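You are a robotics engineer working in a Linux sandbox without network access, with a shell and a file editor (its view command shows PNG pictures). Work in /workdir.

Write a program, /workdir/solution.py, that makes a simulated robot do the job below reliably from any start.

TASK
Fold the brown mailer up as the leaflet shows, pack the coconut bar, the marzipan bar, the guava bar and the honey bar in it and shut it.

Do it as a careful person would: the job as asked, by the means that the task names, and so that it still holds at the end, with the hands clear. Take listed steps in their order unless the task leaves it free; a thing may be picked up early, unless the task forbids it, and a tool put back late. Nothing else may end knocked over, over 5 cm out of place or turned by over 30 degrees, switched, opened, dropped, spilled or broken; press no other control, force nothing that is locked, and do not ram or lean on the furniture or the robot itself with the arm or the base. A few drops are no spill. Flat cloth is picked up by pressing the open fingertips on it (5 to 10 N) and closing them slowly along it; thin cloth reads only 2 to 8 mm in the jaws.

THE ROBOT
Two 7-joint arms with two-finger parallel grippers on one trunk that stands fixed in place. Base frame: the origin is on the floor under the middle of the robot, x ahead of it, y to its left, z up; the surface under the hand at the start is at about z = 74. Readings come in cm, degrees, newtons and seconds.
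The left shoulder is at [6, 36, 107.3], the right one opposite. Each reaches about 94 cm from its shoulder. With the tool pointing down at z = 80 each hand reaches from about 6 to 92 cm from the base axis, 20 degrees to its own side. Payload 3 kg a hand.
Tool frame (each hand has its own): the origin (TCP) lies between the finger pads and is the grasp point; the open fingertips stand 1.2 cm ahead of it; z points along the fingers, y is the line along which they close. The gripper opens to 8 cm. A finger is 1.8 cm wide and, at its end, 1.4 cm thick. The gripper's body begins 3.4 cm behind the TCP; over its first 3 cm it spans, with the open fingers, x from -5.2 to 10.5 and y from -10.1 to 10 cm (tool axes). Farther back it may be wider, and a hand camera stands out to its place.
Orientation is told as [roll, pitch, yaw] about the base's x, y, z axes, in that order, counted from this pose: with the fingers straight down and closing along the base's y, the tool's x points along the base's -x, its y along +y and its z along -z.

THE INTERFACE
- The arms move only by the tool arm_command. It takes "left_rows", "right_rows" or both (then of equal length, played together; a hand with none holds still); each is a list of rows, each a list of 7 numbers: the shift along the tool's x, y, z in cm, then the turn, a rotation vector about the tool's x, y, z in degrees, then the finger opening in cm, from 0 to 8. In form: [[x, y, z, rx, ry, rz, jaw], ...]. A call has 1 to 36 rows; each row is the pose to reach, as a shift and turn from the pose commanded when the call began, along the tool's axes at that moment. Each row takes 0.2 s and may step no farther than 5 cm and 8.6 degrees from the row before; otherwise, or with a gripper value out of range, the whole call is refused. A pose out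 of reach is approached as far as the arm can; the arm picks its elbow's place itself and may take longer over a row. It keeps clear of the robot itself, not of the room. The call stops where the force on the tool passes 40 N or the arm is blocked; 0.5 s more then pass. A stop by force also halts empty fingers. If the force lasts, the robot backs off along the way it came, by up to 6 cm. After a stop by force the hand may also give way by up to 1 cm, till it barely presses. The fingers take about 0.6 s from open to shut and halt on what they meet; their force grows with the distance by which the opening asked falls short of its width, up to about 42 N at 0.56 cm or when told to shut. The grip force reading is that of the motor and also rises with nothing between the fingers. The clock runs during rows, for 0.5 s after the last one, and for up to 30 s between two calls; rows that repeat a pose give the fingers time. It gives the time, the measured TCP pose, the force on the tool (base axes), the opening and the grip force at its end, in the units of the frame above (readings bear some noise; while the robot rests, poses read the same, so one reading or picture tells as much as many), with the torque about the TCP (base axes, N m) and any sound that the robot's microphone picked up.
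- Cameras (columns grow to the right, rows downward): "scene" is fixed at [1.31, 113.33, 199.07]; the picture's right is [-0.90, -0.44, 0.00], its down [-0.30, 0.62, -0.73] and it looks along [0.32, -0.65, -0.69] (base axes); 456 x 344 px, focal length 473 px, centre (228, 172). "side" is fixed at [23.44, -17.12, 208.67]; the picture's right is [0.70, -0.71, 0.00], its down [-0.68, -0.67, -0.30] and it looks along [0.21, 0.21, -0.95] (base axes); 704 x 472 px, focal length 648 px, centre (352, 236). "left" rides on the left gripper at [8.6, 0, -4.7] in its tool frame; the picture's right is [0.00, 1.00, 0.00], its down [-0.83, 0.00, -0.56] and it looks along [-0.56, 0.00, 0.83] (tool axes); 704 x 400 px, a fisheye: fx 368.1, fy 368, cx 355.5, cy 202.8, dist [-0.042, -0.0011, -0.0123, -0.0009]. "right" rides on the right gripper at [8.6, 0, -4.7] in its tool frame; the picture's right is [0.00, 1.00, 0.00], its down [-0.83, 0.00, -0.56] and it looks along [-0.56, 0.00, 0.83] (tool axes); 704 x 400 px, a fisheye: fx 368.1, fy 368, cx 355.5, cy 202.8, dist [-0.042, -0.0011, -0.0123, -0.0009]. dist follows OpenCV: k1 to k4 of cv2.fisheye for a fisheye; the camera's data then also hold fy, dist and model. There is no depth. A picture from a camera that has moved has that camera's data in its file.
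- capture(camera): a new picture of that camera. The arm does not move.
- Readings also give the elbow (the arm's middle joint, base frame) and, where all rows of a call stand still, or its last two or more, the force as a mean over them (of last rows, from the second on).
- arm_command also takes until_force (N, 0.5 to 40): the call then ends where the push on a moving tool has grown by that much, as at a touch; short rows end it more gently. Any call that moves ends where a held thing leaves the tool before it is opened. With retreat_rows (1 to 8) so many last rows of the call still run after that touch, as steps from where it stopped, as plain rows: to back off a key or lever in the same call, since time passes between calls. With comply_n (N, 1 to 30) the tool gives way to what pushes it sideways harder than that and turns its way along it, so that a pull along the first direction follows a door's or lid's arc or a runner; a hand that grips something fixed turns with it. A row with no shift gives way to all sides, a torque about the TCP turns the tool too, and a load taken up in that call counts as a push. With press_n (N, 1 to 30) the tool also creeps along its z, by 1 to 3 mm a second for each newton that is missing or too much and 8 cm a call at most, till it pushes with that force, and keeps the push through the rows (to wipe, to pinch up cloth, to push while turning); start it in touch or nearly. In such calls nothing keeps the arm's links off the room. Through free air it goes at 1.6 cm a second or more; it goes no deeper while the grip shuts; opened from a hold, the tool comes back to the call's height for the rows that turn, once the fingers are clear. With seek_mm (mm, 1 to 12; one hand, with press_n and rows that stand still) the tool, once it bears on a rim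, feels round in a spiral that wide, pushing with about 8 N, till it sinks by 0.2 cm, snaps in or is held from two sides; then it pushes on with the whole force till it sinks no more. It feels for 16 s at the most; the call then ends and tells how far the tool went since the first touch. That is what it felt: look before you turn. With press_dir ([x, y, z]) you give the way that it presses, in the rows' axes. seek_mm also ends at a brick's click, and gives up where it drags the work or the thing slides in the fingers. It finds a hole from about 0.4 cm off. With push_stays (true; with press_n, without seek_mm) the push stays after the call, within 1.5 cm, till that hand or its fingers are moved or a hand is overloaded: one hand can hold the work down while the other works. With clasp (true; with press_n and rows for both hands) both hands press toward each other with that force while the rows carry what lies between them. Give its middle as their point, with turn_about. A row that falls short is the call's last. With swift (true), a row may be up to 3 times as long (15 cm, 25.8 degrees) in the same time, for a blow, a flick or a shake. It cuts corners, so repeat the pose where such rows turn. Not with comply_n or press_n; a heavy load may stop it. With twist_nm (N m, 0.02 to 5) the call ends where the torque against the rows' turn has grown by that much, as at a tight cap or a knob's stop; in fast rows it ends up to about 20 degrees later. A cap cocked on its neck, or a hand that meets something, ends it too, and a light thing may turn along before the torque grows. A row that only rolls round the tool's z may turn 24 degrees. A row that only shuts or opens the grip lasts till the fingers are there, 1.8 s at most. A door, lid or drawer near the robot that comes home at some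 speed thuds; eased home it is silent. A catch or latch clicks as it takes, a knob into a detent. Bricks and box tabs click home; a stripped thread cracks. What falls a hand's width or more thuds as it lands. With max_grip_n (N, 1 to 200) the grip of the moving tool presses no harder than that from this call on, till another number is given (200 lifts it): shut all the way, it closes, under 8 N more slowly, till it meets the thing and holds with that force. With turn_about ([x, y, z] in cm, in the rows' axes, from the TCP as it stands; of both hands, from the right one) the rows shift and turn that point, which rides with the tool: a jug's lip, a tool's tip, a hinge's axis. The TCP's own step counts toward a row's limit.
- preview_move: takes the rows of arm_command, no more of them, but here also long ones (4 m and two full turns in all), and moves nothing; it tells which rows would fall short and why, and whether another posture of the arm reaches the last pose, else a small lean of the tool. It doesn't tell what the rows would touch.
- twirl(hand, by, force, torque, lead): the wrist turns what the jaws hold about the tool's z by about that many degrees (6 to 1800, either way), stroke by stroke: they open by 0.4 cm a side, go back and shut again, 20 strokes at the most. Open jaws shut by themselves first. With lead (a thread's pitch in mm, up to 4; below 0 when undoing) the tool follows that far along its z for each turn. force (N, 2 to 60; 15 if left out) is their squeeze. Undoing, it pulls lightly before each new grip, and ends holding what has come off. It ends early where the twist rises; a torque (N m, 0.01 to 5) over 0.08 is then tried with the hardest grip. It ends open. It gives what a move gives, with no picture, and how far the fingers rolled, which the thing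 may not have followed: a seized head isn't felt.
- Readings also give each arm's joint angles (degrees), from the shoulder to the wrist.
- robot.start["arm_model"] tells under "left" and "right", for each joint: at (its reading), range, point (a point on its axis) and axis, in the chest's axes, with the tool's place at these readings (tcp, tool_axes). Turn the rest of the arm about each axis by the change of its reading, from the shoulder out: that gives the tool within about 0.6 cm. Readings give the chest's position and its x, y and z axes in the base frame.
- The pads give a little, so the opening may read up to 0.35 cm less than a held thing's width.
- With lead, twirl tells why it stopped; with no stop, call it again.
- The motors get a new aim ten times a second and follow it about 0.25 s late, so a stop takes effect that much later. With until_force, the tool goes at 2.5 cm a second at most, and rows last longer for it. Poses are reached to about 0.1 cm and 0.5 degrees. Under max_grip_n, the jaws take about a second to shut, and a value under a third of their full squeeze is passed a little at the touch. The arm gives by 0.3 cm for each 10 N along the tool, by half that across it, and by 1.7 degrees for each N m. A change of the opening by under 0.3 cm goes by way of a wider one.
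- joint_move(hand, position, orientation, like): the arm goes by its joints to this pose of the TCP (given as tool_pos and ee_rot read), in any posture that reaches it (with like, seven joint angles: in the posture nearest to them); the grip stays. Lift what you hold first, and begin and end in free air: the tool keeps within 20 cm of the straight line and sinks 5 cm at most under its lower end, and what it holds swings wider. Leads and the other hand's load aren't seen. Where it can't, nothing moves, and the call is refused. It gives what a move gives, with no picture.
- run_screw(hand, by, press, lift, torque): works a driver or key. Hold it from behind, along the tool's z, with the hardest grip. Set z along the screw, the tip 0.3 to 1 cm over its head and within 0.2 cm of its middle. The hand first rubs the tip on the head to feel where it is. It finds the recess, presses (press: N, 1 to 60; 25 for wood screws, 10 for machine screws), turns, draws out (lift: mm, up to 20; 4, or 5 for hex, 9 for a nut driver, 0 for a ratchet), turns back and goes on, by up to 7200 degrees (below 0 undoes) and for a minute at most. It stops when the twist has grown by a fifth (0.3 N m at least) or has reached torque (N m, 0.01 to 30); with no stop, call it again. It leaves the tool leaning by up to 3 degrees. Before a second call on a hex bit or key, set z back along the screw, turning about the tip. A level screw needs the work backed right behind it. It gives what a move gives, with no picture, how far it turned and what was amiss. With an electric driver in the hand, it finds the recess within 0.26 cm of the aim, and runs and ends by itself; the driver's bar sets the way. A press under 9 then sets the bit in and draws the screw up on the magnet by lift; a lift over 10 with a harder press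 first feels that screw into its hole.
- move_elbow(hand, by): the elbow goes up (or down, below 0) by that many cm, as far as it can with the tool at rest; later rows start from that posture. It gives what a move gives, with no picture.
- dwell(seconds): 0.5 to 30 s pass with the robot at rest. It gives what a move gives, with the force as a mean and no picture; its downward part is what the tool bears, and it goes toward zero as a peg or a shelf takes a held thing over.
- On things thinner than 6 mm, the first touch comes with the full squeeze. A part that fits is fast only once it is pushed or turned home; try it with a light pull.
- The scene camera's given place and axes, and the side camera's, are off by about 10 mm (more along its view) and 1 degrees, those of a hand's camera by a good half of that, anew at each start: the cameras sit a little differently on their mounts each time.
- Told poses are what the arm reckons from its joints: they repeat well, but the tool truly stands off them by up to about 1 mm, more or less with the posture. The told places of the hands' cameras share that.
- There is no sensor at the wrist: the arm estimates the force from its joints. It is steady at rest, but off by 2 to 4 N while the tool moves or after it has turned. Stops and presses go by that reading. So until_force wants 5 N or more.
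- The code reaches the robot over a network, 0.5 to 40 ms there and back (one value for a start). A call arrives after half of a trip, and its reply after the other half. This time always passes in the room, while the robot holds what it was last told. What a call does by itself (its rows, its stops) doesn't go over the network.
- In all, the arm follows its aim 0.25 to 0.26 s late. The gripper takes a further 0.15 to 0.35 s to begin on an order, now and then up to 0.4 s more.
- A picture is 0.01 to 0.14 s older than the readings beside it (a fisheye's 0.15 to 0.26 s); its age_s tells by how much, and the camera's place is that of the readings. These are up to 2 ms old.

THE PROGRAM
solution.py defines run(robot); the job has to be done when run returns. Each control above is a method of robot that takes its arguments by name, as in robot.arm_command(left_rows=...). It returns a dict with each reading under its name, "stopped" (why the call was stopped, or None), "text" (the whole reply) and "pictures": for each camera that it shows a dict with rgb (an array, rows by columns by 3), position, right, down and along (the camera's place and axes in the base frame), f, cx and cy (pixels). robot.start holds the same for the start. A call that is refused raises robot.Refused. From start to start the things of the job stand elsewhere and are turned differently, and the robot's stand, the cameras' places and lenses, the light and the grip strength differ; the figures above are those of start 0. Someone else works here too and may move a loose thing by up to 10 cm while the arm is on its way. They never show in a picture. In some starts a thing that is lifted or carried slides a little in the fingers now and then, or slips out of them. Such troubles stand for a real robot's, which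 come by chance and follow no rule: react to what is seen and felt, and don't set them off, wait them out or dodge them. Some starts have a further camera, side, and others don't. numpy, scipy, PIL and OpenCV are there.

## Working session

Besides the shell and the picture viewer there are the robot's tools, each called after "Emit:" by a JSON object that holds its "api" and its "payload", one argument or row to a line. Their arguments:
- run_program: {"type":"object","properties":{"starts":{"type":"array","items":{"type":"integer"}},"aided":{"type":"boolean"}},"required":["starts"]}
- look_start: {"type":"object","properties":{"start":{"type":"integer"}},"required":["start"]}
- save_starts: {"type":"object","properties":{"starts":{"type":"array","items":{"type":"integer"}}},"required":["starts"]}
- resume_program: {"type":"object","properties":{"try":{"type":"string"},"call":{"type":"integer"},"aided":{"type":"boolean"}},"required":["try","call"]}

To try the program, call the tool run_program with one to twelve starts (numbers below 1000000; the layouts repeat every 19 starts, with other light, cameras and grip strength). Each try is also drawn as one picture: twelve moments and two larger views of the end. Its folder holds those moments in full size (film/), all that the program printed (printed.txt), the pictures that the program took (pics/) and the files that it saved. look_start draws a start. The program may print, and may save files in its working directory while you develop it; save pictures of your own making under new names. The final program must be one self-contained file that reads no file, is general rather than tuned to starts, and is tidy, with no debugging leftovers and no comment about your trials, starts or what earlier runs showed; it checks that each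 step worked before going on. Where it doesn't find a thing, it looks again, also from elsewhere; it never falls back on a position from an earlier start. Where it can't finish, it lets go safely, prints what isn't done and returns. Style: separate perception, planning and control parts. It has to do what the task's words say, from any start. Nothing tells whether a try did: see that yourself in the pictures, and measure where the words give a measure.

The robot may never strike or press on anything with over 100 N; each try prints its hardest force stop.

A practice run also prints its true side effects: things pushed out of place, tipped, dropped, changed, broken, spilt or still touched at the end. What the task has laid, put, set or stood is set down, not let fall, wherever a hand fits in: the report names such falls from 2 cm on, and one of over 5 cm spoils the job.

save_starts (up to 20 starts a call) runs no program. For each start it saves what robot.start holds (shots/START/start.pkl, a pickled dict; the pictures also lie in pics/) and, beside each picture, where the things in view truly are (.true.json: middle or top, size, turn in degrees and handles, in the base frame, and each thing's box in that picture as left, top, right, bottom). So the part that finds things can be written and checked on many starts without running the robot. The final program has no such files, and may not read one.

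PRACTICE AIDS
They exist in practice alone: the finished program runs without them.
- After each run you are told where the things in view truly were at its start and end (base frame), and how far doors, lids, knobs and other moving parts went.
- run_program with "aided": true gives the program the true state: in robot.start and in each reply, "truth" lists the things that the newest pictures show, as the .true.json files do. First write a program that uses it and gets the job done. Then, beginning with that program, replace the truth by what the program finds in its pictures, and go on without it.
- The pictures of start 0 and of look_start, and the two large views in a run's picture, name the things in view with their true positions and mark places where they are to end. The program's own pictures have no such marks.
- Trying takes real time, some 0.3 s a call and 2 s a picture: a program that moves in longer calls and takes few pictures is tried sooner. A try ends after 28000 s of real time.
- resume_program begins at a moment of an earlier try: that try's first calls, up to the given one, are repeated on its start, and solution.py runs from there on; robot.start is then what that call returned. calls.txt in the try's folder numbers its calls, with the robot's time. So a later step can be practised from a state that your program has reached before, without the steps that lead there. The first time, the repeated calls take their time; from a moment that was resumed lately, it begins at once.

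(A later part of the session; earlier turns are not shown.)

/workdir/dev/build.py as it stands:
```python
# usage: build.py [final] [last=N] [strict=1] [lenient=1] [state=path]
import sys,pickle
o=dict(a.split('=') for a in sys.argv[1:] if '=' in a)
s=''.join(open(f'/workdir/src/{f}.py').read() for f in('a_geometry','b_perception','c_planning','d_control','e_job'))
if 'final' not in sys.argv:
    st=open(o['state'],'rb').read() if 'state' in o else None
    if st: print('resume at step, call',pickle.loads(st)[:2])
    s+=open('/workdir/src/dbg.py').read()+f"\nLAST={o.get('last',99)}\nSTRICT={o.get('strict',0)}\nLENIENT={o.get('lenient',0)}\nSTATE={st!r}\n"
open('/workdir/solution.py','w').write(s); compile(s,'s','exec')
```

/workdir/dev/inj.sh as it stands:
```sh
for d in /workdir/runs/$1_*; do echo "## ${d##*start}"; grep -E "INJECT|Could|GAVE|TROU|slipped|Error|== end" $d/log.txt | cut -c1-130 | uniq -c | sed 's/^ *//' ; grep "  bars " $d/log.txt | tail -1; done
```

Emit:
{"api": "run_program", "payload": {
  "starts": [232,233,234,235,236,237,238,239],
  "aided": true
}}

```text
start 232: the program ran to its end; ended at 860 s after 484 calls; force stops 9, the hardest at 40 N; side effects: coconut bar was let fall 4 cm into its place; picture: runs/083_start232/film.png
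truly, at the start (base frame, cm): brown mailer middle [49.1, 5.4, 74.1], turned 109.0 degrees; coconut bar middle [46.3, 37.9, 74.8], turned -159.0 degrees; brown mailer inside top [48.7, 5.3, 74.3], turned 109.0 degrees; marzipan bar middle [56.1, 35.6, 74.8], turned -8.0 degrees; guava bar middle [61.3, -23.9, 74.8], turned 163.0 degrees; honey bar middle [41.5, -31.4, 74.8], turned -162.0 degrees; brown mailer right front ear middle [52.3, 19.0, 74.1], turned to -0.0 degrees (shut 90.0, open 0.0); brown mailer left inner wall middle [55.0, -11.3, 74.1], turned to -0.0 degrees (shut 90.0, open 0.0); brown mailer right inner wall middle [43.2, 22.2, 74.1], turned to 0.0 degrees (shut 90.0, open 0.0); brown mailer left wall top middle [54.1, -8.8, 74.1], turned to -0.0 degrees (shut 90.0, open 0.0); brown mailer left front ear middle [60.0, -3.1, 74.1], turned to -0.0 degrees (shut 90.0, open 0.0); brown mailer right wall top middle [44.1, 19.7, 74.1], turned to 0.0 degrees (shut 90.0, open 0.0); brown mailer left outer wall middle [53.2, -6.2, 74.1], turned to -0.0 degrees (shut 90.0, open 0.0); brown mailer right outer wall middle [45.0, 17.1, 74.1], turned to -0.0 degrees (shut 90.0, open 0.0); brown mailer front wall middle [56.3, 8.0, 74.1], turned to 0.0 degrees (shut 90.0, open 0.0); brown mailer left back ear middle [45.9, -8.1, 74.1], turned to 0.0 degrees (shut 90.0, open 0.0)
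truly, at the end (base frame, cm): brown mailer middle [45.4, 0.3, 74.1], turned -89.0 degrees; coconut bar middle [44.0, 5.4, 75.1], turned -178.0 degrees; brown mailer inside top [45.8, 0.4, 74.3], turned -89.0 degrees; marzipan bar middle [44.4, 2.1, 75.1], turned 1.0 degrees; guava bar middle [44.5, -5.5, 75.1], turned -179.0 degrees; honey bar middle [44.3, -1.6, 75.1], turned -179.0 degrees; brown mailer left wall top middle [45.2, 9.9, 79.1], turned to 89.6 degrees (shut 90.0, open 0.0); brown mailer right wall top middle [45.6, -9.2, 79.1], turned to 90.1 degrees (shut 90.0, open 0.0); brown mailer left front ear middle [42.0, 9.8, 76.7], turned to 89.4 degrees (shut 90.0, open 0.0); brown mailer right front ear middle [42.4, -9.2, 76.7], turned to 89.4 degrees (shut 90.0, open 0.0); brown mailer left outer wall middle [45.2, 10.2, 76.6], turned to 89.4 degrees (shut 90.0, open 0.0); brown mailer right outer wall middle [45.6, -9.5, 76.6], turned to 89.4 degrees (shut 90.0, open 0.0); brown mailer left lid wing middle [45.5, 8.9, 77.1], turned to 93.4 degrees (shut 90.0, open 0.0); brown mailer left inner wall middle [45.3, 9.5, 76.7], turned to 89.5 degrees (shut 90.0, open 0.0); brown mailer right lid wing middle [45.8, -8.3, 77.1], turned to 92.7 degrees (shut 90.0, open 0.0); brown mailer right inner wall middle [45.6, -8.8, 76.7], turned to 89.1 degrees (shut 90.0, open 0.0)
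truly, parts that move: brown mailer right front ear turns from 90 (shut) to 0 (open) degrees: -0 at the start, -0 to 162.6 on the way, 89.4 at the end; brown mailer left inner wall turns from 90 (shut) to 0 (open) degrees: -0 at the start, -0 to 110.2 on the way, 89.5 at the end; brown mailer right inner wall turns from 90 (shut) to 0 (open) degrees: 0 at the start, 0 to 112.2 on the way, 89.1 at the end; brown mailer left wall top turns from 90 (shut) to 0 (open) degrees: -0 at the start, -0.5 to 95.3 on the way, 89.6 at the end; brown mailer left front ear turns from 90 (shut) to 0 (open) degrees: -0 at the start, -0 to 165.4 on the way, 89.4 at the end; brown mailer right wall top turns from 90 (shut) to 0 (open) degrees: 0 at the start, 0 to 97.9 on the way, 90.1 at the end; brown mailer left outer wall turns from 90 (shut) to 0 (open) degrees: -0 at the start, -0.1 to 90.5 on the way, 89.4 at the end; brown mailer right outer wall turns from 90 (shut) to 0 (open) degrees: -0 at the start, -0 to 90.6 on the way, 89.4 at the end

start 233: the program ran to its end; ended at 753 s after 395 calls; force stops 0; side effects: marzipan bar was let fall 4 cm into its place; picture: runs/083_start233/film.png
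truly, at the start (base frame, cm): brown mailer middle [65.9, 6.4, 74.1], turned -174.0 degrees; coconut bar middle [56.0, 33.3, 74.8], turned 46.0 degrees; brown mailer inside top [66.0, 6.0, 74.3], turned -174.0 degrees; marzipan bar middle [64.3, 23.5, 74.8], turned 21.0 degrees; guava bar middle [52.6, -34.8, 74.8], turned 80.0 degrees; honey bar middle [61.7, -39.2, 74.8], turned -24.0 degrees; brown mailer front wall middle [65.2, 13.9, 74.1], turned to 0.0 degrees (shut 90.0, open 0.0); brown mailer right front ear middle [53.5, 12.7, 74.1], turned to -0.0 degrees (shut 90.0, open 0.0); brown mailer left front ear middle [76.8, 15.0, 74.1], turned to -0.0 degrees (shut 90.0, open 0.0); brown mailer right lid wing middle [57.0, -9.7, 74.1], turned to 0.0 degrees (shut 90.0, open 0.0); brown mailer right outer wall middle [53.7, 5.2, 74.1], turned to -0.0 degrees (shut 90.0, open 0.0); brown mailer right wall top middle [50.9, 4.9, 74.1], turned to 0.0 degrees (shut 90.0, open 0.0); brown mailer tuck flap middle [68.1, -15.6, 74.1], turned to -0.0 degrees (shut 90.0, open 0.0); brown mailer right inner wall middle [48.2, 4.7, 74.1], turned to 0.0 degrees (shut 90.0, open 0.0); brown mailer right back ear middle [55.0, -2.2, 74.1], turned to 0.0 degrees (shut 90.0, open 0.0); brown mailer lid middle [67.4, -8.6, 74.1], turned to -0.0 degrees (shut 90.0, open 0.0)
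truly, at the end (base frame, cm): brown mailer middle [49.2, 0.1, 74.1], turned -91.0 degrees; coconut bar middle [48.4, 5.0, 75.1], turned 179.0 degrees; brown mailer inside top [49.6, 0.1, 74.3], turned -91.0 degrees; marzipan bar middle [48.1, 4.4, 76.8], turned -1.0 degrees; guava bar middle [48.2, -5.3, 75.1], turned -2.0 degrees; honey bar middle [48.4, -1.8, 75.1], turned -2.0 degrees; brown mailer left wall top middle [49.3, 9.6, 79.1], turned to 89.6 degrees (shut 90.0, open 0.0); brown mailer right wall top middle [49.0, -9.4, 79.1], turned to 90.2 degrees (shut 90.0, open 0.0); brown mailer left front ear middle [46.1, 9.7, 76.7], turned to 89.4 degrees (shut 90.0, open 0.0); brown mailer right front ear middle [45.8, -9.3, 76.7], turned to 89.4 degrees (shut 90.0, open 0.0); brown mailer left outer wall middle [49.4, 10.0, 76.6], turned to 89.4 degrees (shut 90.0, open 0.0); brown mailer right outer wall middle [49.0, -9.7, 76.6], turned to 89.4 degrees (shut 90.0, open 0.0); brown mailer left inner wall middle [49.3, 9.3, 76.7], turned to 89.6 degrees (shut 90.0, open 0.0); brown mailer left lid wing middle [49.7, 8.7, 77.1], turned to 93.3 degrees (shut 90.0, open 0.0); brown mailer right inner wall middle [49.0, -9.0, 76.7], turned to 89.0 degrees (shut 90.0, open 0.0); brown mailer right lid wing middle [49.3, -8.4, 77.1], turned to 96.3 degrees (shut 90.0, open 0.0)
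truly, parts that move: brown mailer front wall turns from 90 (shut) to 0 (open) degrees: 0 at the start, 0 to 100.9 on the way, 83.7 at the end; brown mailer right front ear turns from 90 (shut) to 0 (open) degrees: -0 at the start, -0 to 165.2 on the way, 89.4 at the end; brown mailer left front ear turns from 90 (shut) to 0 (open) degrees: -0 at the start, -0 to 162.6 on the way, 89.4 at the end; brown mailer right lid wing turns from 90 (shut) to 0 (open) degrees: 0 at the start, 0 to 172 on the way, 96.3 at the end; brown mailer right outer wall turns from 90 (shut) to 0 (open) degrees: -0 at the start, -0 to 90.5 on the way, 89.4 at the end; brown mailer right wall top turns from 90 (shut) to 0 (open) degrees: 0 at the start, 0 to 98.4 on the way, 90.2 at the end; brown mailer tuck flap turns from 90 (shut) to 0 (open) degrees: -0 at the start, -0 to 97.1 on the way, 83.7 at the end; brown mailer right inner wall turns from 90 (shut) to 0 (open) degrees: 0 at the start, 0 to 99.9 on the way, 89 at the end

start 234: the program ran to its end; ended at 703 s after 364 calls; force stops 0; side effects: marzipan bar was let fall 4 cm into its place; picture: runs/083_start234/film.png
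truly, at the start (base frame, cm): brown mailer middle [45.6, -0.2, 74.1], turned -73.0 degrees; coconut bar middle [50.8, 27.6, 74.8], turned -127.0 degrees; brown mailer inside top [45.9, -0.1, 74.3], turned -73.0 degrees; marzipan bar middle [60.8, 32.0, 74.8], turned -99.0 degrees; guava bar middle [42.4, -32.3, 74.8], turned -128.0 degrees; honey bar middle [69.5, -11.4, 74.8], turned -112.0 degrees; brown mailer right inner wall middle [50.6, -17.3, 74.1], turned to 0.0 degrees (shut 90.0, open 0.0); brown mailer right wall top middle [49.9, -14.7, 74.1], turned to 0.0 degrees (shut 90.0, open 0.0); brown mailer left lid wing middle [57.1, 14.1, 74.1], turned to 0.0 degrees (shut 90.0, open 0.0); brown mailer right outer wall middle [49.1, -12.0, 74.1], turned to -0.0 degrees (shut 90.0, open 0.0); brown mailer left back ear middle [49.4, 13.1, 74.1], turned to 0.0 degrees (shut 90.0, open 0.0); brown mailer right back ear middle [56.0, -9.3, 74.1], turned to 0.0 degrees (shut 90.0, open 0.0); brown mailer left inner wall middle [40.5, 16.8, 74.1], turned to 0.0 degrees (shut 90.0, open 0.0); brown mailer left wall top middle [41.3, 14.2, 74.1], turned to 0.0 degrees (shut 90.0, open 0.0); brown mailer right front ear middle [41.7, -13.6, 74.1], turned to -0.0 degrees (shut 90.0, open 0.0); brown mailer left outer wall middle [42.1, 11.6, 74.1], turned to -0.0 degrees (shut 90.0, open 0.0)
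truly, at the end (base frame, cm): brown mailer middle [46.0, -0.3, 74.1], turned -91.0 degrees; coconut bar middle [45.8, 3.7, 75.1], turned 6.0 degrees; brown mailer inside top [46.4, -0.3, 74.3], turned -91.0 degrees; marzipan bar middle [44.7, 4.6, 76.8], turned 8.0 degrees; guava bar middle [45.2, -6.0, 75.1], turned 179.0 degrees; honey bar middle [45.3, -2.3, 75.1], turned 179.0 degrees; brown mailer left wall top middle [46.1, 9.2, 79.0], turned to 90.9 degrees (shut 90.0, open 0.0); brown mailer right wall top middle [45.8, -9.8, 79.0], turned to 91.5 degrees (shut 90.0, open 0.0); brown mailer left front ear middle [42.9, 9.2, 76.7], turned to 89.4 degrees (shut 90.0, open 0.0); brown mailer right front ear middle [42.6, -9.8, 76.7], turned to 89.4 degrees (shut 90.0, open 0.0); brown mailer left outer wall middle [46.1, 9.5, 76.6], turned to 89.4 degrees (shut 90.0, open 0.0); brown mailer right outer wall middle [45.8, -10.2, 76.6], turned to 89.4 degrees (shut 90.0, open 0.0); brown mailer left lid wing middle [46.2, 8.1, 77.1], turned to 100.4 degrees (shut 90.0, open 0.0); brown mailer left inner wall middle [46.1, 8.8, 76.7], turned to 88.3 degrees (shut 90.0, open 0.0); brown mailer right lid wing middle [45.9, -8.7, 77.1], turned to 98.9 degrees (shut 90.0, open 0.0); brown mailer right inner wall middle [45.8, -9.5, 76.7], turned to 87.7 degrees (shut 90.0, open 0.0)
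truly, parts that move: brown mailer right inner wall turns from 90 (shut) to 0 (open) degrees: 0 at the start, 0 to 101.1 on the way, 87.7 at the end; brown mailer right wall top turns from 90 (shut) to 0 (open) degrees: 0 at the start, 0 to 98.2 on the way, 91.5 at the end; brown mailer left lid wing turns from 90 (shut) to 0 (open) degrees: 0 at the start, 0 to 172 on the way, 100.4 at the end; brown mailer right outer wall turns from 90 (shut) to 0 (open) degrees: -0 at the start, -0.3 to 89.9 on the way, 89.4 at the end; brown mailer left back ear turns from 90 (shut) to 0 (open) degrees: 0 at the start, -3.2 to 154.7 on the way, 89.4 at the end; brown mailer right back ear turns from 90 (shut) to 0 (open) degrees: 0 at the start, -1.4 to 155.7 on the way, 89.4 at the end; brown mailer left inner wall turns from 90 (shut) to 0 (open) degrees: 0 at the start, 0 to 108.8 on the way, 88.3 at the end; brown mailer left wall top turns from 90 (shut) to 0 (open) degrees: 0 at the start, -0.5 to 97.6 on the way, 90.9 at the end

start 235: the program ran to its end; ended at 848 s after 454 calls; force stops 0; side effects: none; picture: runs/083_start235/film.png
truly, at the start (base frame, cm): brown mailer middle [66.9, 3.1, 74.1], turned 146.0 degrees; coconut bar middle [60.8, 23.6, 74.8], turned -45.0 degrees; brown mailer inside top [66.6, 2.8, 74.3], turned 146.0 degrees; marzipan bar middle [49.0, 26.3, 74.8], turned 176.0 degrees; guava bar middle [55.6, -30.9, 74.8], turned -156.0 degrees; honey bar middle [68.7, -31.0, 74.8], turned -139.0 degrees; brown mailer right front ear middle [61.4, 15.9, 74.1], turned to -0.0 degrees (shut 90.0, open 0.0); brown mailer left lid wing middle [66.9, -15.3, 74.1], turned to 0.0 degrees (shut 90.0, open 0.0); brown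 mailer tuck flap middle [54.4, -15.1, 74.1], turned to -0.0 degrees (shut 90.0, open 0.0); brown mailer right inner wall middle [52.2, 13.2, 74.1], turned to 0.0 degrees (shut 90.0, open 0.0); brown mailer right wall top middle [54.4, 11.6, 74.1], turned to 0.0 degrees (shut 90.0, open 0.0); brown mailer right outer wall middle [56.7, 10.1, 74.1], turned to -0.0 degrees (shut 90.0, open 0.0); brown mailer lid middle [58.4, -9.3, 74.1], turned to -0.0 degrees (shut 90.0, open 0.0); brown mailer left back ear middle [72.3, -9.7, 74.1], turned to 0.0 degrees (shut 90.0, open 0.0); brown mailer front wall middle [71.1, 9.4, 74.1], turned to 0.0 degrees (shut 90.0, open 0.0); brown mailer back wall middle [62.6, -3.2, 74.1], turned to -0.0 degrees (shut 90.0, open 0.0)
truly, at the end (base frame, cm): brown mailer middle [48.8, 0.3, 74.1], turned -90.0 degrees; coconut bar middle [47.7, 5.8, 75.1], turned 1.0 degrees; brown mailer inside top [49.2, 0.3, 74.3], turned -90.0 degrees; marzipan bar middle [47.7, 2.0, 75.1], turned -179.0 degrees; guava bar middle [48.0, -5.5, 75.1], turned -178.0 degrees; honey bar middle [47.8, -1.9, 75.1], turned -180.0 degrees; brown mailer left wall top middle [48.7, 9.9, 79.1], turned to 89.4 degrees (shut 90.0, open 0.0); brown mailer right wall top middle [48.8, -9.2, 79.1], turned to 88.8 degrees (shut 90.0, open 0.0); brown mailer left front ear middle [45.5, 9.8, 76.7], turned to 89.4 degrees (shut 90.0, open 0.0); brown mailer right front ear middle [45.6, -9.2, 76.7], turned to 89.4 degrees (shut 90.0, open 0.0); brown mailer left outer wall middle [48.7, 10.2, 76.6], turned to 89.4 degrees (shut 90.0, open 0.0); brown mailer right outer wall middle [48.8, -9.5, 76.6], turned to 89.4 degrees (shut 90.0, open 0.0); brown mailer left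 inner wall middle [48.7, 9.5, 76.7], turned to 89.8 degrees (shut 90.0, open 0.0); brown mailer left lid wing middle [49.0, 8.7, 77.1], turned to 100.7 degrees (shut 90.0, open 0.0); brown mailer right inner wall middle [48.8, -8.8, 76.7], turned to 90.3 degrees (shut 90.0, open 0.0); brown mailer right lid wing middle [49.0, -8.0, 77.1], turned to 100.7 degrees (shut 90.0, open 0.0)
truly, parts that move: brown mailer right front ear turns from 90 (shut) to 0 (open) degrees: -0 at the start, -0 to 165.4 on the way, 89.4 at the end; brown mailer left lid wing turns from 90 (shut) to 0 (open) degrees: 0 at the start, 0 to 172 on the way, 100.7 at the end; brown mailer tuck flap turns from 90 (shut) to 0 (open) degrees: -0 at the start, -0 to 98.9 on the way, 85.1 at the end; brown mailer right inner wall turns from 90 (shut) to 0 (open) degrees: 0 at the start, 0 to 110.5 on the way, 90.3 at the end; brown mailer right wall top turns from 90 (shut) to 0 (open) degrees: 0 at the start, 0 to 99.1 on the way, 88.8 at the end; brown mailer right outer wall turns from 90 (shut) to 0 (open) degrees: -0 at the start, -0 to 90.5 on the way, 89.4 at the end; brown mailer lid turns from 90 (shut) to 0 (open) degrees: -0 at the start, -0.4 to 93.8 on the way, 93.8 at the end; brown mailer left back ear turns from 90 (shut) to 0 (open) degrees: 0 at the start, -3.3 to 156.6 on the way, 89.4 at the end

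start 236: the program ran to its end; ended at 731 s after 383 calls; force stops 3, the hardest at 40 N; side effects: parcel cocada was dropped, not set down; coconut bar was let fall 6 cm into its place; picture: runs/083_start236/film.png
truly, at the start (base frame, cm): brown mailer middle [46.1, -14.5, 74.1], turned -105.0 degrees; coconut bar middle [52.9, 11.8, 74.8], turned 46.0 degrees; brown mailer inside top [46.5, -14.6, 74.3], turned -105.0 degrees; marzipan bar middle [43.3, 19.9, 74.8], turned -6.0 degrees; guava bar middle [61.6, -41.0, 74.8], turned -107.0 degrees; honey bar middle [37.1, -41.1, 74.8], turned -90.0 degrees; brown mailer left inner wall middle [50.8, 2.7, 74.1], turned to 0.0 degrees (shut 90.0, open 0.0); brown mailer left wall top middle [50.1, 0.1, 74.1], turned to 0.0 degrees (shut 90.0, open 0.0); brown mailer right back ear middle [50.2, -27.7, 74.1], turned to 0.0 degrees (shut 90.0, open 0.0); brown mailer left back ear middle [56.4, -5.2, 74.1], turned to 0.0 degrees (shut 90.0, open 0.0); brown mailer right inner wall middle [41.4, -31.6, 74.1], turned to 0.0 degrees (shut 90.0, open 0.0); brown mailer right lid wing middle [57.9, -28.6, 74.1], turned to 0.0 degrees (shut 90.0, open 0.0); brown mailer right wall top middle [42.1, -29.0, 74.1], turned to 0.0 degrees (shut 90.0, open 0.0); brown mailer left outer wall middle [49.3, -2.6, 74.1], turned to -0.0 degrees (shut 90.0, open 0.0); brown mailer right outer wall middle [42.8, -26.3, 74.1], turned to -0.0 degrees (shut 90.0, open 0.0); brown mailer left lid wing middle [63.5, -8.4, 74.1], turned to 0.0 degrees (shut 90.0, open 0.0)
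truly, at the end (base frame, cm): brown mailer middle [46.4, 0.1, 74.1], turned -89.0 degrees; coconut bar middle [45.2, 4.3, 75.1], turned -179.0 degrees; brown mailer inside top [46.8, 0.1, 74.3], turned -89.0 degrees; marzipan bar middle [45.6, -5.6, 75.1], turned 1.0 degrees; honey bar middle [46.1, -2.1, 76.8], turned -174.0 degrees; brown mailer right wall top middle [46.6, -9.4, 79.1], turned to 90.0 degrees (shut 90.0, open 0.0); brown mailer left wall top middle [46.2, 9.6, 79.1], turned to 90.3 degrees (shut 90.0, open 0.0); brown mailer left front ear middle [43.0, 9.6, 76.7], turned to 89.4 degrees (shut 90.0, open 0.0); brown mailer right front ear middle [43.4, -9.5, 76.7], turned to 89.4 degrees (shut 90.0, open 0.0); brown mailer right outer wall middle [46.6, -9.7, 76.6], turned to 89.4 degrees (shut 90.0, open 0.0); brown mailer left outer wall middle [46.2, 10.0, 76.6], turned to 89.4 degrees (shut 90.0, open 0.0); brown mailer left lid wing middle [46.4, 8.8, 77.1], turned to 92.3 degrees (shut 90.0, open 0.0); brown mailer right inner wall middle [46.6, -9.0, 76.7], turned to 89.2 degrees (shut 90.0, open 0.0); brown mailer left inner wall middle [46.2, 9.3, 76.7], turned to 88.9 degrees (shut 90.0, open 0.0); brown mailer right lid wing middle [46.7, -8.2, 77.1], turned to 100.8 degrees (shut 90.0, open 0.0); brown mailer right back ear middle [49.5, -9.3, 76.5], turned to 89.4 degrees (shut 90.0, open 0.0)
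truly, parts that move: brown mailer left inner wall turns from 90 (shut) to 0 (open) degrees: 0 at the start, 0 to 109.7 on the way, 88.9 at the end; brown mailer left wall top turns from 90 (shut) to 0 (open) degrees: 0 at the start, -0.6 to 97.2 on the way, 90.3 at the end; brown mailer right back ear turns from 90 (shut) to 0 (open) degrees: 0 at the start, -1.2 to 156.5 on the way, 89.4 at the end; brown mailer left back ear turns from 90 (shut) to 0 (open) degrees: 0 at the start, -2.5 to 155 on the way, 89.4 at the end; brown mailer right inner wall turns from 90 (shut) to 0 (open) degrees: 0 at the start, 0 to 110.2 on the way, 89.2 at the end; brown mailer right lid wing turns from 90 (shut) to 0 (open) degrees: 0 at the start, 0 to 172 on the way, 100.8 at the end; brown mailer right wall top turns from 90 (shut) to 0 (open) degrees: 0 at the start, 0 to 98.3 on the way, 90 at the end; brown mailer left outer wall turns from 90 (shut) to 0 (open) degrees: -0 at the start, -0.1 to 90.4 on the way, 89.4 at the end

start 237: the program ran to its end; ended at 836 s after 462 calls; force stops 3, the hardest at 40 N; side effects: none; picture: runs/083_start237/film.png
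truly, at the start (base frame, cm): brown mailer middle [43.7, -5.3, 74.1], turned -124.0 degrees; coconut bar middle [40.2, 16.8, 74.8], turned -13.0 degrees; brown mailer inside top [44.0, -5.5, 74.3], turned -124.0 degrees; marzipan bar middle [69.1, 21.7, 74.8], turned 66.0 degrees; guava bar middle [36.6, -29.4, 74.8], turned -3.0 degrees; honey bar middle [67.3, -27.9, 74.8], turned -25.0 degrees; brown mailer right lid wing middle [50.3, -22.5, 74.1], turned to 0.0 degrees (shut 90.0, open 0.0); brown mailer right back ear middle [43.2, -19.2, 74.1], turned to 0.0 degrees (shut 90.0, open 0.0); brown mailer right inner wall middle [33.6, -19.9, 74.1], turned to 0.0 degrees (shut 90.0, open 0.0); brown mailer right wall top middle [35.1, -17.7, 74.1], turned to 0.0 degrees (shut 90.0, open 0.0); brown mailer right outer wall middle [36.7, -15.4, 74.1], turned to -0.0 degrees (shut 90.0, open 0.0); brown mailer lid middle [56.1, -13.8, 74.1], turned to -0.0 degrees (shut 90.0, open 0.0); brown mailer left inner wall middle [53.7, 9.4, 74.1], turned to 0.0 degrees (shut 90.0, open 0.0); brown mailer tuck flap middle [61.9, -17.8, 74.1], turned to -0.0 degrees (shut 90.0, open 0.0); brown mailer back wall middle [50.0, -9.6, 74.1], turned to -0.0 degrees (shut 90.0, open 0.0); brown mailer left wall top middle [52.2, 7.2, 74.1], turned to 0.0 degrees (shut 90.0, open 0.0)
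truly, at the end (base frame, cm): brown mailer middle [45.4, -1.1, 74.1], turned -89.0 degrees; coconut bar middle [44.2, 4.6, 75.1], turned 2.0 degrees; brown mailer inside top [45.8, -1.1, 74.3], turned -89.0 degrees; marzipan bar middle [44.3, 0.7, 75.1], turned -179.0 degrees; guava bar middle [44.9, -6.2, 75.1], turned -1.0 degrees; honey bar middle [44.6, -2.3, 75.9], turned 2.0 degrees; brown mailer right wall top middle [45.6, -10.6, 79.1], turned to 90.5 degrees (shut 90.0, open 0.0); brown mailer left wall top middle [45.2, 8.4, 79.1], turned to 89.4 degrees (shut 90.0, open 0.0); brown mailer right front ear middle [42.4, -10.7, 76.7], turned to 89.4 degrees (shut 90.0, open 0.0); brown mailer left front ear middle [42.0, 8.4, 76.7], turned to 89.4 degrees (shut 90.0, open 0.0); brown mailer right outer wall middle [45.6, -10.9, 76.6], turned to 89.4 degrees (shut 90.0, open 0.0); brown mailer left outer wall middle [45.2, 8.8, 76.6], turned to 89.4 degrees (shut 90.0, open 0.0); brown mailer right inner wall middle [45.6, -10.2, 76.7], turned to 88.6 degrees (shut 90.0, open 0.0); brown mailer left inner wall middle [45.2, 8.1, 76.7], turned to 89.7 degrees (shut 90.0, open 0.0); brown mailer right lid wing middle [45.7, -9.5, 77.1], turned to 100.8 degrees (shut 90.0, open 0.0); brown mailer left lid wing middle [45.4, 7.3, 77.1], turned to 100.7 degrees (shut 90.0, open 0.0)
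truly, parts that move: brown mailer right lid wing turns from 90 (shut) to 0 (open) degrees: 0 at the start, 0 to 172 on the way, 100.8 at the end; brown mailer right back ear turns from 90 (shut) to 0 (open) degrees: 0 at the start, -1.4 to 156.2 on the way, 89.4 at the end; brown mailer right inner wall turns from 90 (shut) to 0 (open) degrees: 0 at the start, 0 to 109.2 on the way, 88.6 at the end; brown mailer right wall top turns from 90 (shut) to 0 (open) degrees: 0 at the start, 0 to 98.5 on the way, 90.5 at the end; brown mailer right outer wall turns from 90 (shut) to 0 (open) degrees: -0 at the start, -0 to 90.6 on the way, 89.4 at the end; brown mailer lid turns from 90 (shut) to 0 (open) degrees: -0 at the start, -0.6 to 92.8 on the way, 92.8 at the end; brown mailer left inner wall turns from 90 (shut) to 0 (open) degrees: 0 at the start, 0 to 109.9 on the way, 89.7 at the end; brown mailer tuck flap turns from 90 (shut) to 0 (open) degrees: -0 at the start, -0 to 96.2 on the way, 86.2 at the end

start 238: the program ran to its end; ended at 807 s after 444 calls; force stops 4, the hardest at 40 N; side effects: parcel ate was dropped, not set down; guava bar was let fall 6 cm into its place; honey bar was let fall 4 cm into its place; picture: runs/083_start238/film.png
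truly, at the start (base frame, cm): brown mailer middle [57.2, 4.3, 74.1], turned 108.0 degrees; coconut bar middle [49.8, 42.6, 74.8], turned 175.0 degrees; brown mailer inside top [56.8, 4.2, 74.3], turned 108.0 degrees; marzipan bar middle [38.1, 21.3, 74.8], turned -152.0 degrees; guava bar middle [46.7, -21.7, 74.8], turned -134.0 degrees; honey bar middle [46.1, -34.7, 74.8], turned 118.0 degrees; brown mailer right inner wall middle [51.8, 21.3, 74.1], turned to 0.0 degrees (shut 90.0, open 0.0); brown mailer left inner wall middle [62.6, -12.6, 74.1], turned to 0.0 degrees (shut 90.0, open 0.0); brown mailer right wall top middle [52.6, 18.7, 74.1], turned to 0.0 degrees (shut 90.0, open 0.0); brown mailer left wall top middle [61.8, -10.1, 74.1], turned to 0.0 degrees (shut 90.0, open 0.0); brown mailer right front ear middle [60.7, 17.7, 74.1], turned to -0.0 degrees (shut 90.0, open 0.0); brown mailer left outer wall middle [61.0, -7.4, 74.1], turned to -0.0 degrees (shut 90.0, open 0.0); brown mailer right outer wall middle [53.4, 16.0, 74.1], turned to -0.0 degrees (shut 90.0, open 0.0); brown mailer left back ear middle [53.7, -9.1, 74.1], turned to 0.0 degrees (shut 90.0, open 0.0); brown mailer left front ear middle [67.9, -4.6, 74.1], turned to -0.0 degrees (shut 90.0, open 0.0); brown mailer left lid wing middle [46.0, -10.3, 74.1], turned to 0.0 degrees (shut 90.0, open 0.0)
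truly, at the end (base frame, cm): brown mailer middle [48.4, 0.0, 74.1], turned -91.0 degrees; coconut bar middle [47.6, 6.3, 75.1], turned 179.0 degrees; brown mailer inside top [48.8, 0.0, 74.3], turned -91.0 degrees; marzipan bar middle [47.4, 2.5, 75.1], turned 179.0 degrees; guava bar middle [47.5, -5.1, 75.1], turned 178.0 degrees; honey bar middle [47.1, -6.1, 76.8], turned -1.0 degrees; brown mailer left wall top middle [48.6, 9.6, 79.1], turned to 89.7 degrees (shut 90.0, open 0.0); brown mailer right wall top middle [48.3, -9.5, 79.1], turned to 86.0 degrees (shut 90.0, open 0.0); brown mailer left front ear middle [45.4, 9.6, 76.7], turned to 89.3 degrees (shut 90.0, open 0.0); brown mailer right front ear middle [45.1, -9.4, 76.7], turned to 89.4 degrees (shut 90.0, open 0.0); brown mailer left outer wall middle [48.6, 9.9, 76.6], turned to 89.4 degrees (shut 90.0, open 0.0); brown mailer right outer wall middle [48.3, -9.8, 76.6], turned to 89.4 degrees (shut 90.0, open 0.0); brown mailer left lid wing middle [48.8, 8.6, 77.1], turned to 94.8 degrees (shut 90.0, open 0.0); brown mailer left inner wall middle [48.6, 9.2, 76.7], turned to 89.4 degrees (shut 90.0, open 0.0); brown mailer right inner wall middle [48.3, -9.1, 76.7], turned to 93.1 degrees (shut 90.0, open 0.0); brown mailer right lid wing middle [48.5, -8.3, 77.1], turned to 100.3 degrees (shut 90.0, open 0.0)
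truly, parts that move: brown mailer right inner wall turns from 90 (shut) to 0 (open) degrees: 0 at the start, 0 to 111 on the way, 93.1 at the end; brown mailer left inner wall turns from 90 (shut) to 0 (open) degrees: 0 at the start, 0 to 112 on the way, 89.4 at the end; brown mailer right wall top turns from 90 (shut) to 0 (open) degrees: 0 at the start, 0 to 99.1 on the way, 86 at the end; brown mailer left wall top turns from 90 (shut) to 0 (open) degrees: 0 at the start, -0.6 to 97.2 on the way, 89.7 at the end; brown mailer right front ear turns from 90 (shut) to 0 (open) degrees: -0 at the start, -0 to 165.2 on the way, 89.4 at the end; brown mailer left outer wall turns from 90 (shut) to 0 (open) degrees: -0 at the start, -0 to 90.5 on the way, 89.4 at the end; brown mailer right outer wall turns from 90 (shut) to 0 (open) degrees: -0 at the start, -0 to 90.6 on the way, 89.4 at the end; brown mailer left back ear turns from 90 (shut) to 0 (open) degrees: 0 at the start, -2.4 to 152.6 on the way, 89.4 at the end

start 239: the program ran to its end; ended at 694 s after 358 calls; force stops 0; side effects: parcel mazapan was dropped, not set down; parcel ate was dropped, not set down; marzipan bar was let fall 6 cm into its place; guava bar was let fall 5 cm into its place; picture: runs/083_start239/film.png
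truly, at the start (base frame, cm): brown mailer middle [44.6, -1.1, 74.1], turned -79.0 degrees; coconut bar middle [41.9, 29.4, 74.8], turned 19.0 degrees; brown mailer inside top [45.0, -1.0, 74.3], turned -79.0 degrees; marzipan bar middle [51.6, 22.3, 74.8], turned 94.0 degrees; guava bar middle [47.1, -39.5, 74.8], turned -54.0 degrees; honey bar middle [61.6, -23.1, 74.8], turned 65.0 degrees; brown mailer left back ear middle [49.7, 11.9, 74.1], turned to 0.0 degrees (shut 90.0, open 0.0); brown mailer left inner wall middle [41.1, 16.4, 74.1], turned to 0.0 degrees (shut 90.0, open 0.0); brown mailer left wall top middle [41.7, 13.7, 74.1], turned to 0.0 degrees (shut 90.0, open 0.0); brown mailer right inner wall middle [48.1, -18.5, 74.1], turned to 0.0 degrees (shut 90.0, open 0.0); brown mailer left lid wing middle [57.4, 12.1, 74.1], turned to 0.0 degrees (shut 90.0, open 0.0); brown mailer left outer wall middle [42.2, 11.0, 74.1], turned to -0.0 degrees (shut 90.0, open 0.0); brown mailer right back ear middle [54.2, -11.1, 74.1], turned to 0.0 degrees (shut 90.0, open 0.0); brown mailer right lid wing middle [61.5, -8.4, 74.1], turned to 0.0 degrees (shut 90.0, open 0.0); brown mailer right wall top middle [47.5, -15.9, 74.1], turned to 0.0 degrees (shut 90.0, open 0.0); brown mailer right outer wall middle [47.0, -13.1, 74.1], turned to -0.0 degrees (shut 90.0, open 0.0)
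truly, at the end (base frame, cm): brown mailer middle [45.9, -0.5, 74.1], turned -92.0 degrees; coconut bar middle [45.3, 5.2, 75.1], turned -2.0 degrees; brown mailer inside top [46.3, -0.5, 74.3], turned -92.0 degrees; marzipan bar middle [44.8, -0.2, 75.1], turned 178.0 degrees; guava bar middle [44.7, -4.7, 75.1], turned 178.0 degrees; honey bar middle [45.0, -0.2, 76.8], turned -2.0 degrees; brown mailer right wall top middle [45.6, -10.0, 79.0], turned to 92.0 degrees (shut 90.0, open 0.0); brown mailer left wall top middle [46.2, 9.0, 79.1], turned to 90.5 degrees (shut 90.0, open 0.0); brown mailer right front ear middle [42.4, -9.9, 76.7], turned to 89.4 degrees (shut 90.0, open 0.0); brown mailer left front ear middle [43.0, 9.1, 76.7], turned to 89.4 degrees (shut 90.0, open 0.0); brown mailer right outer wall middle [45.5, -10.3, 76.6], turned to 89.4 degrees (shut 90.0, open 0.0); brown mailer left outer wall middle [46.2, 9.4, 76.6], turned to 89.4 degrees (shut 90.0, open 0.0); brown mailer right lid wing middle [45.9, -9.1, 77.1], turned to 93.5 degrees (shut 90.0, open 0.0); brown mailer right inner wall middle [45.6, -9.6, 76.7], turned to 87.2 degrees (shut 90.0, open 0.0); brown mailer left inner wall middle [46.2, 8.6, 76.7], turned to 88.7 degrees (shut 90.0, open 0.0); brown mailer left lid wing middle [46.4, 7.9, 77.1], turned to 100.6 degrees (shut 90.0, open 0.0)
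truly, parts that move: brown mailer left back ear turns from 90 (shut) to 0 (open) degrees: 0 at the start, -2.9 to 157.5 on the way, 89.4 at the end; brown mailer left inner wall turns from 90 (shut) to 0 (open) degrees: 0 at the start, 0 to 109.9 on the way, 88.7 at the end; brown mailer left wall top turns from 90 (shut) to 0 (open) degrees: 0 at the start, -0.6 to 98.3 on the way, 90.5 at the end; brown mailer right inner wall turns from 90 (shut) to 0 (open) degrees: 0 at the start, 0 to 108.7 on the way, 87.2 at the end; brown mailer left lid wing turns from 90 (shut) to 0 (open) degrees: 0 at the start, 0 to 172 on the way, 100.6 at the end; brown mailer left outer wall turns from 90 (shut) to 0 (open) degrees: -0 at the start, -0.1 to 90.5 on the way, 89.4 at the end; brown mailer right back ear turns from 90 (shut) to 0 (open) degrees: 0 at the start, -1.4 to 155.8 on the way, 89.4 at the end; brown mailer right lid wing turns from 90 (shut) to 0 (open) degrees: 0 at the start, 0 to 172 on the way, 93.5 at the end
```

```bash
cd /workdir && bash dev/inj.sh 083
```

```text
## 232
1 Could not crease the front wall: the fold did not stay
1   INJECT 8.3
1 Could not pack the coconut bar: the arm was stopped: stopped in row 9 (left hand): the force on the tool passed its limit at 40 N 
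1 Could not pack the coconut bar: the bar lies in the lid's way
1 == end call 484 t 859.5
  bars c[-5.0,-1.1,1.1,0.3] m[-1.7,-0.8,1.1,0.3] g[5.7,-1.0,1.1,-0.7] h[1.9,-1.0,1.1,-0.7] seen [1.9,-0.9,0.9]
## 233
1   INJECT 7.0
1 Could not pack the marzipan bar: the bar lies in the lid's way
1 == end call 395 t 752.6
  bars c[-4.9,-0.8,1.1,0.1] m[-4.3,-1.0,2.8,0.1] g[5.2,-0.7,1.1,-0.9] h[1.7,-0.7,1.1,-0.9] seen [1.7,-0.7,0.5]
## 234
1   INJECT 8.6
1 Could not pack the marzipan bar: the bar lies in the lid's way
1 == end call 364 t 703.4
  bars c[-4.9,-0.6,1.1,2.0] m[-5.0,-1.0,2.8,3.0] g[5.5,-0.8,1.1,0.0] h[1.8,-0.8,1.1,0.0] seen [1.6,-0.6,0.7]
## 235
1   INJECT 9.5
1 Could not pack the coconut bar: the bar is not in the box
1 The honey bar slipped from the fingers.
1 Could not pack the honey bar: the bar is not in the box
1 == end call 454 t 848.4
  bars c[-5.5,-1.0,1.1,-1.0] m[-1.7,-1.1,1.1,0.0] g[5.7,-0.9,1.1,0.0] h[2.1,-1.0,1.1,-1.0] seen [1.8,-0.9,0.7]
## 236
1   INJECT 4.3
1 Could not pack the guava bar: the bar is not between the fingers
1 == end call 383 t 731.0
  bars c[-4.3,-0.9,1.1,0.6] m[5.5,-0.7,1.1,-0.4] g[1.8,-0.7,1.1,-0.4] h[2.0,-0.7,2.8,-0.4] seen [1.2,0.3,1.5]
## 237
1   INJECT 8.0
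3 Could not pack the honey bar: the bar lies in the lid's way
1 Could not pack the honey bar: the arm was stopped: stopped in row 9 (right hand): the force on the tool passed its limit at 40 N (
1 == end call 462 t 835.5
  bars c[-5.6,-1.1,1.1,0.5] m[-1.8,-1.1,1.1,0.5] g[4.9,-0.6,1.1,-2.5] h[1.1,-0.8,1.9,0.5] seen [0.9,-0.7,2.1]
## 238
1   INJECT 7.2
1   INJECT 6.0
1 == end call 444 t 807.4
  bars c[-6.2,-0.6,1.1,0.3] m[-2.5,-0.7,1.1,0.3] g[4.9,-0.8,1.1,0.3] h[6.0,-0.8,2.8,0.3] seen [5.6,0.2,1.0]
## 239
1   INJECT 0.3
1   INJECT 4.0
1 == end call 358 t 694.4
  bars c[-5.6,-0.7,1.1,-0.4] m[-0.4,-0.9,1.1,-0.4] g[4.0,-1.0,1.1,-0.4] h[-0.3,-0.7,2.8,0.6] seen [-1.6,0.4,1.2]
```

```bash
cd /workdir && python3 dev/build.py final && wc -l solution.py && awk 'length>118' solution.py | wc -l
```

```text
1725 solution.py
0
```

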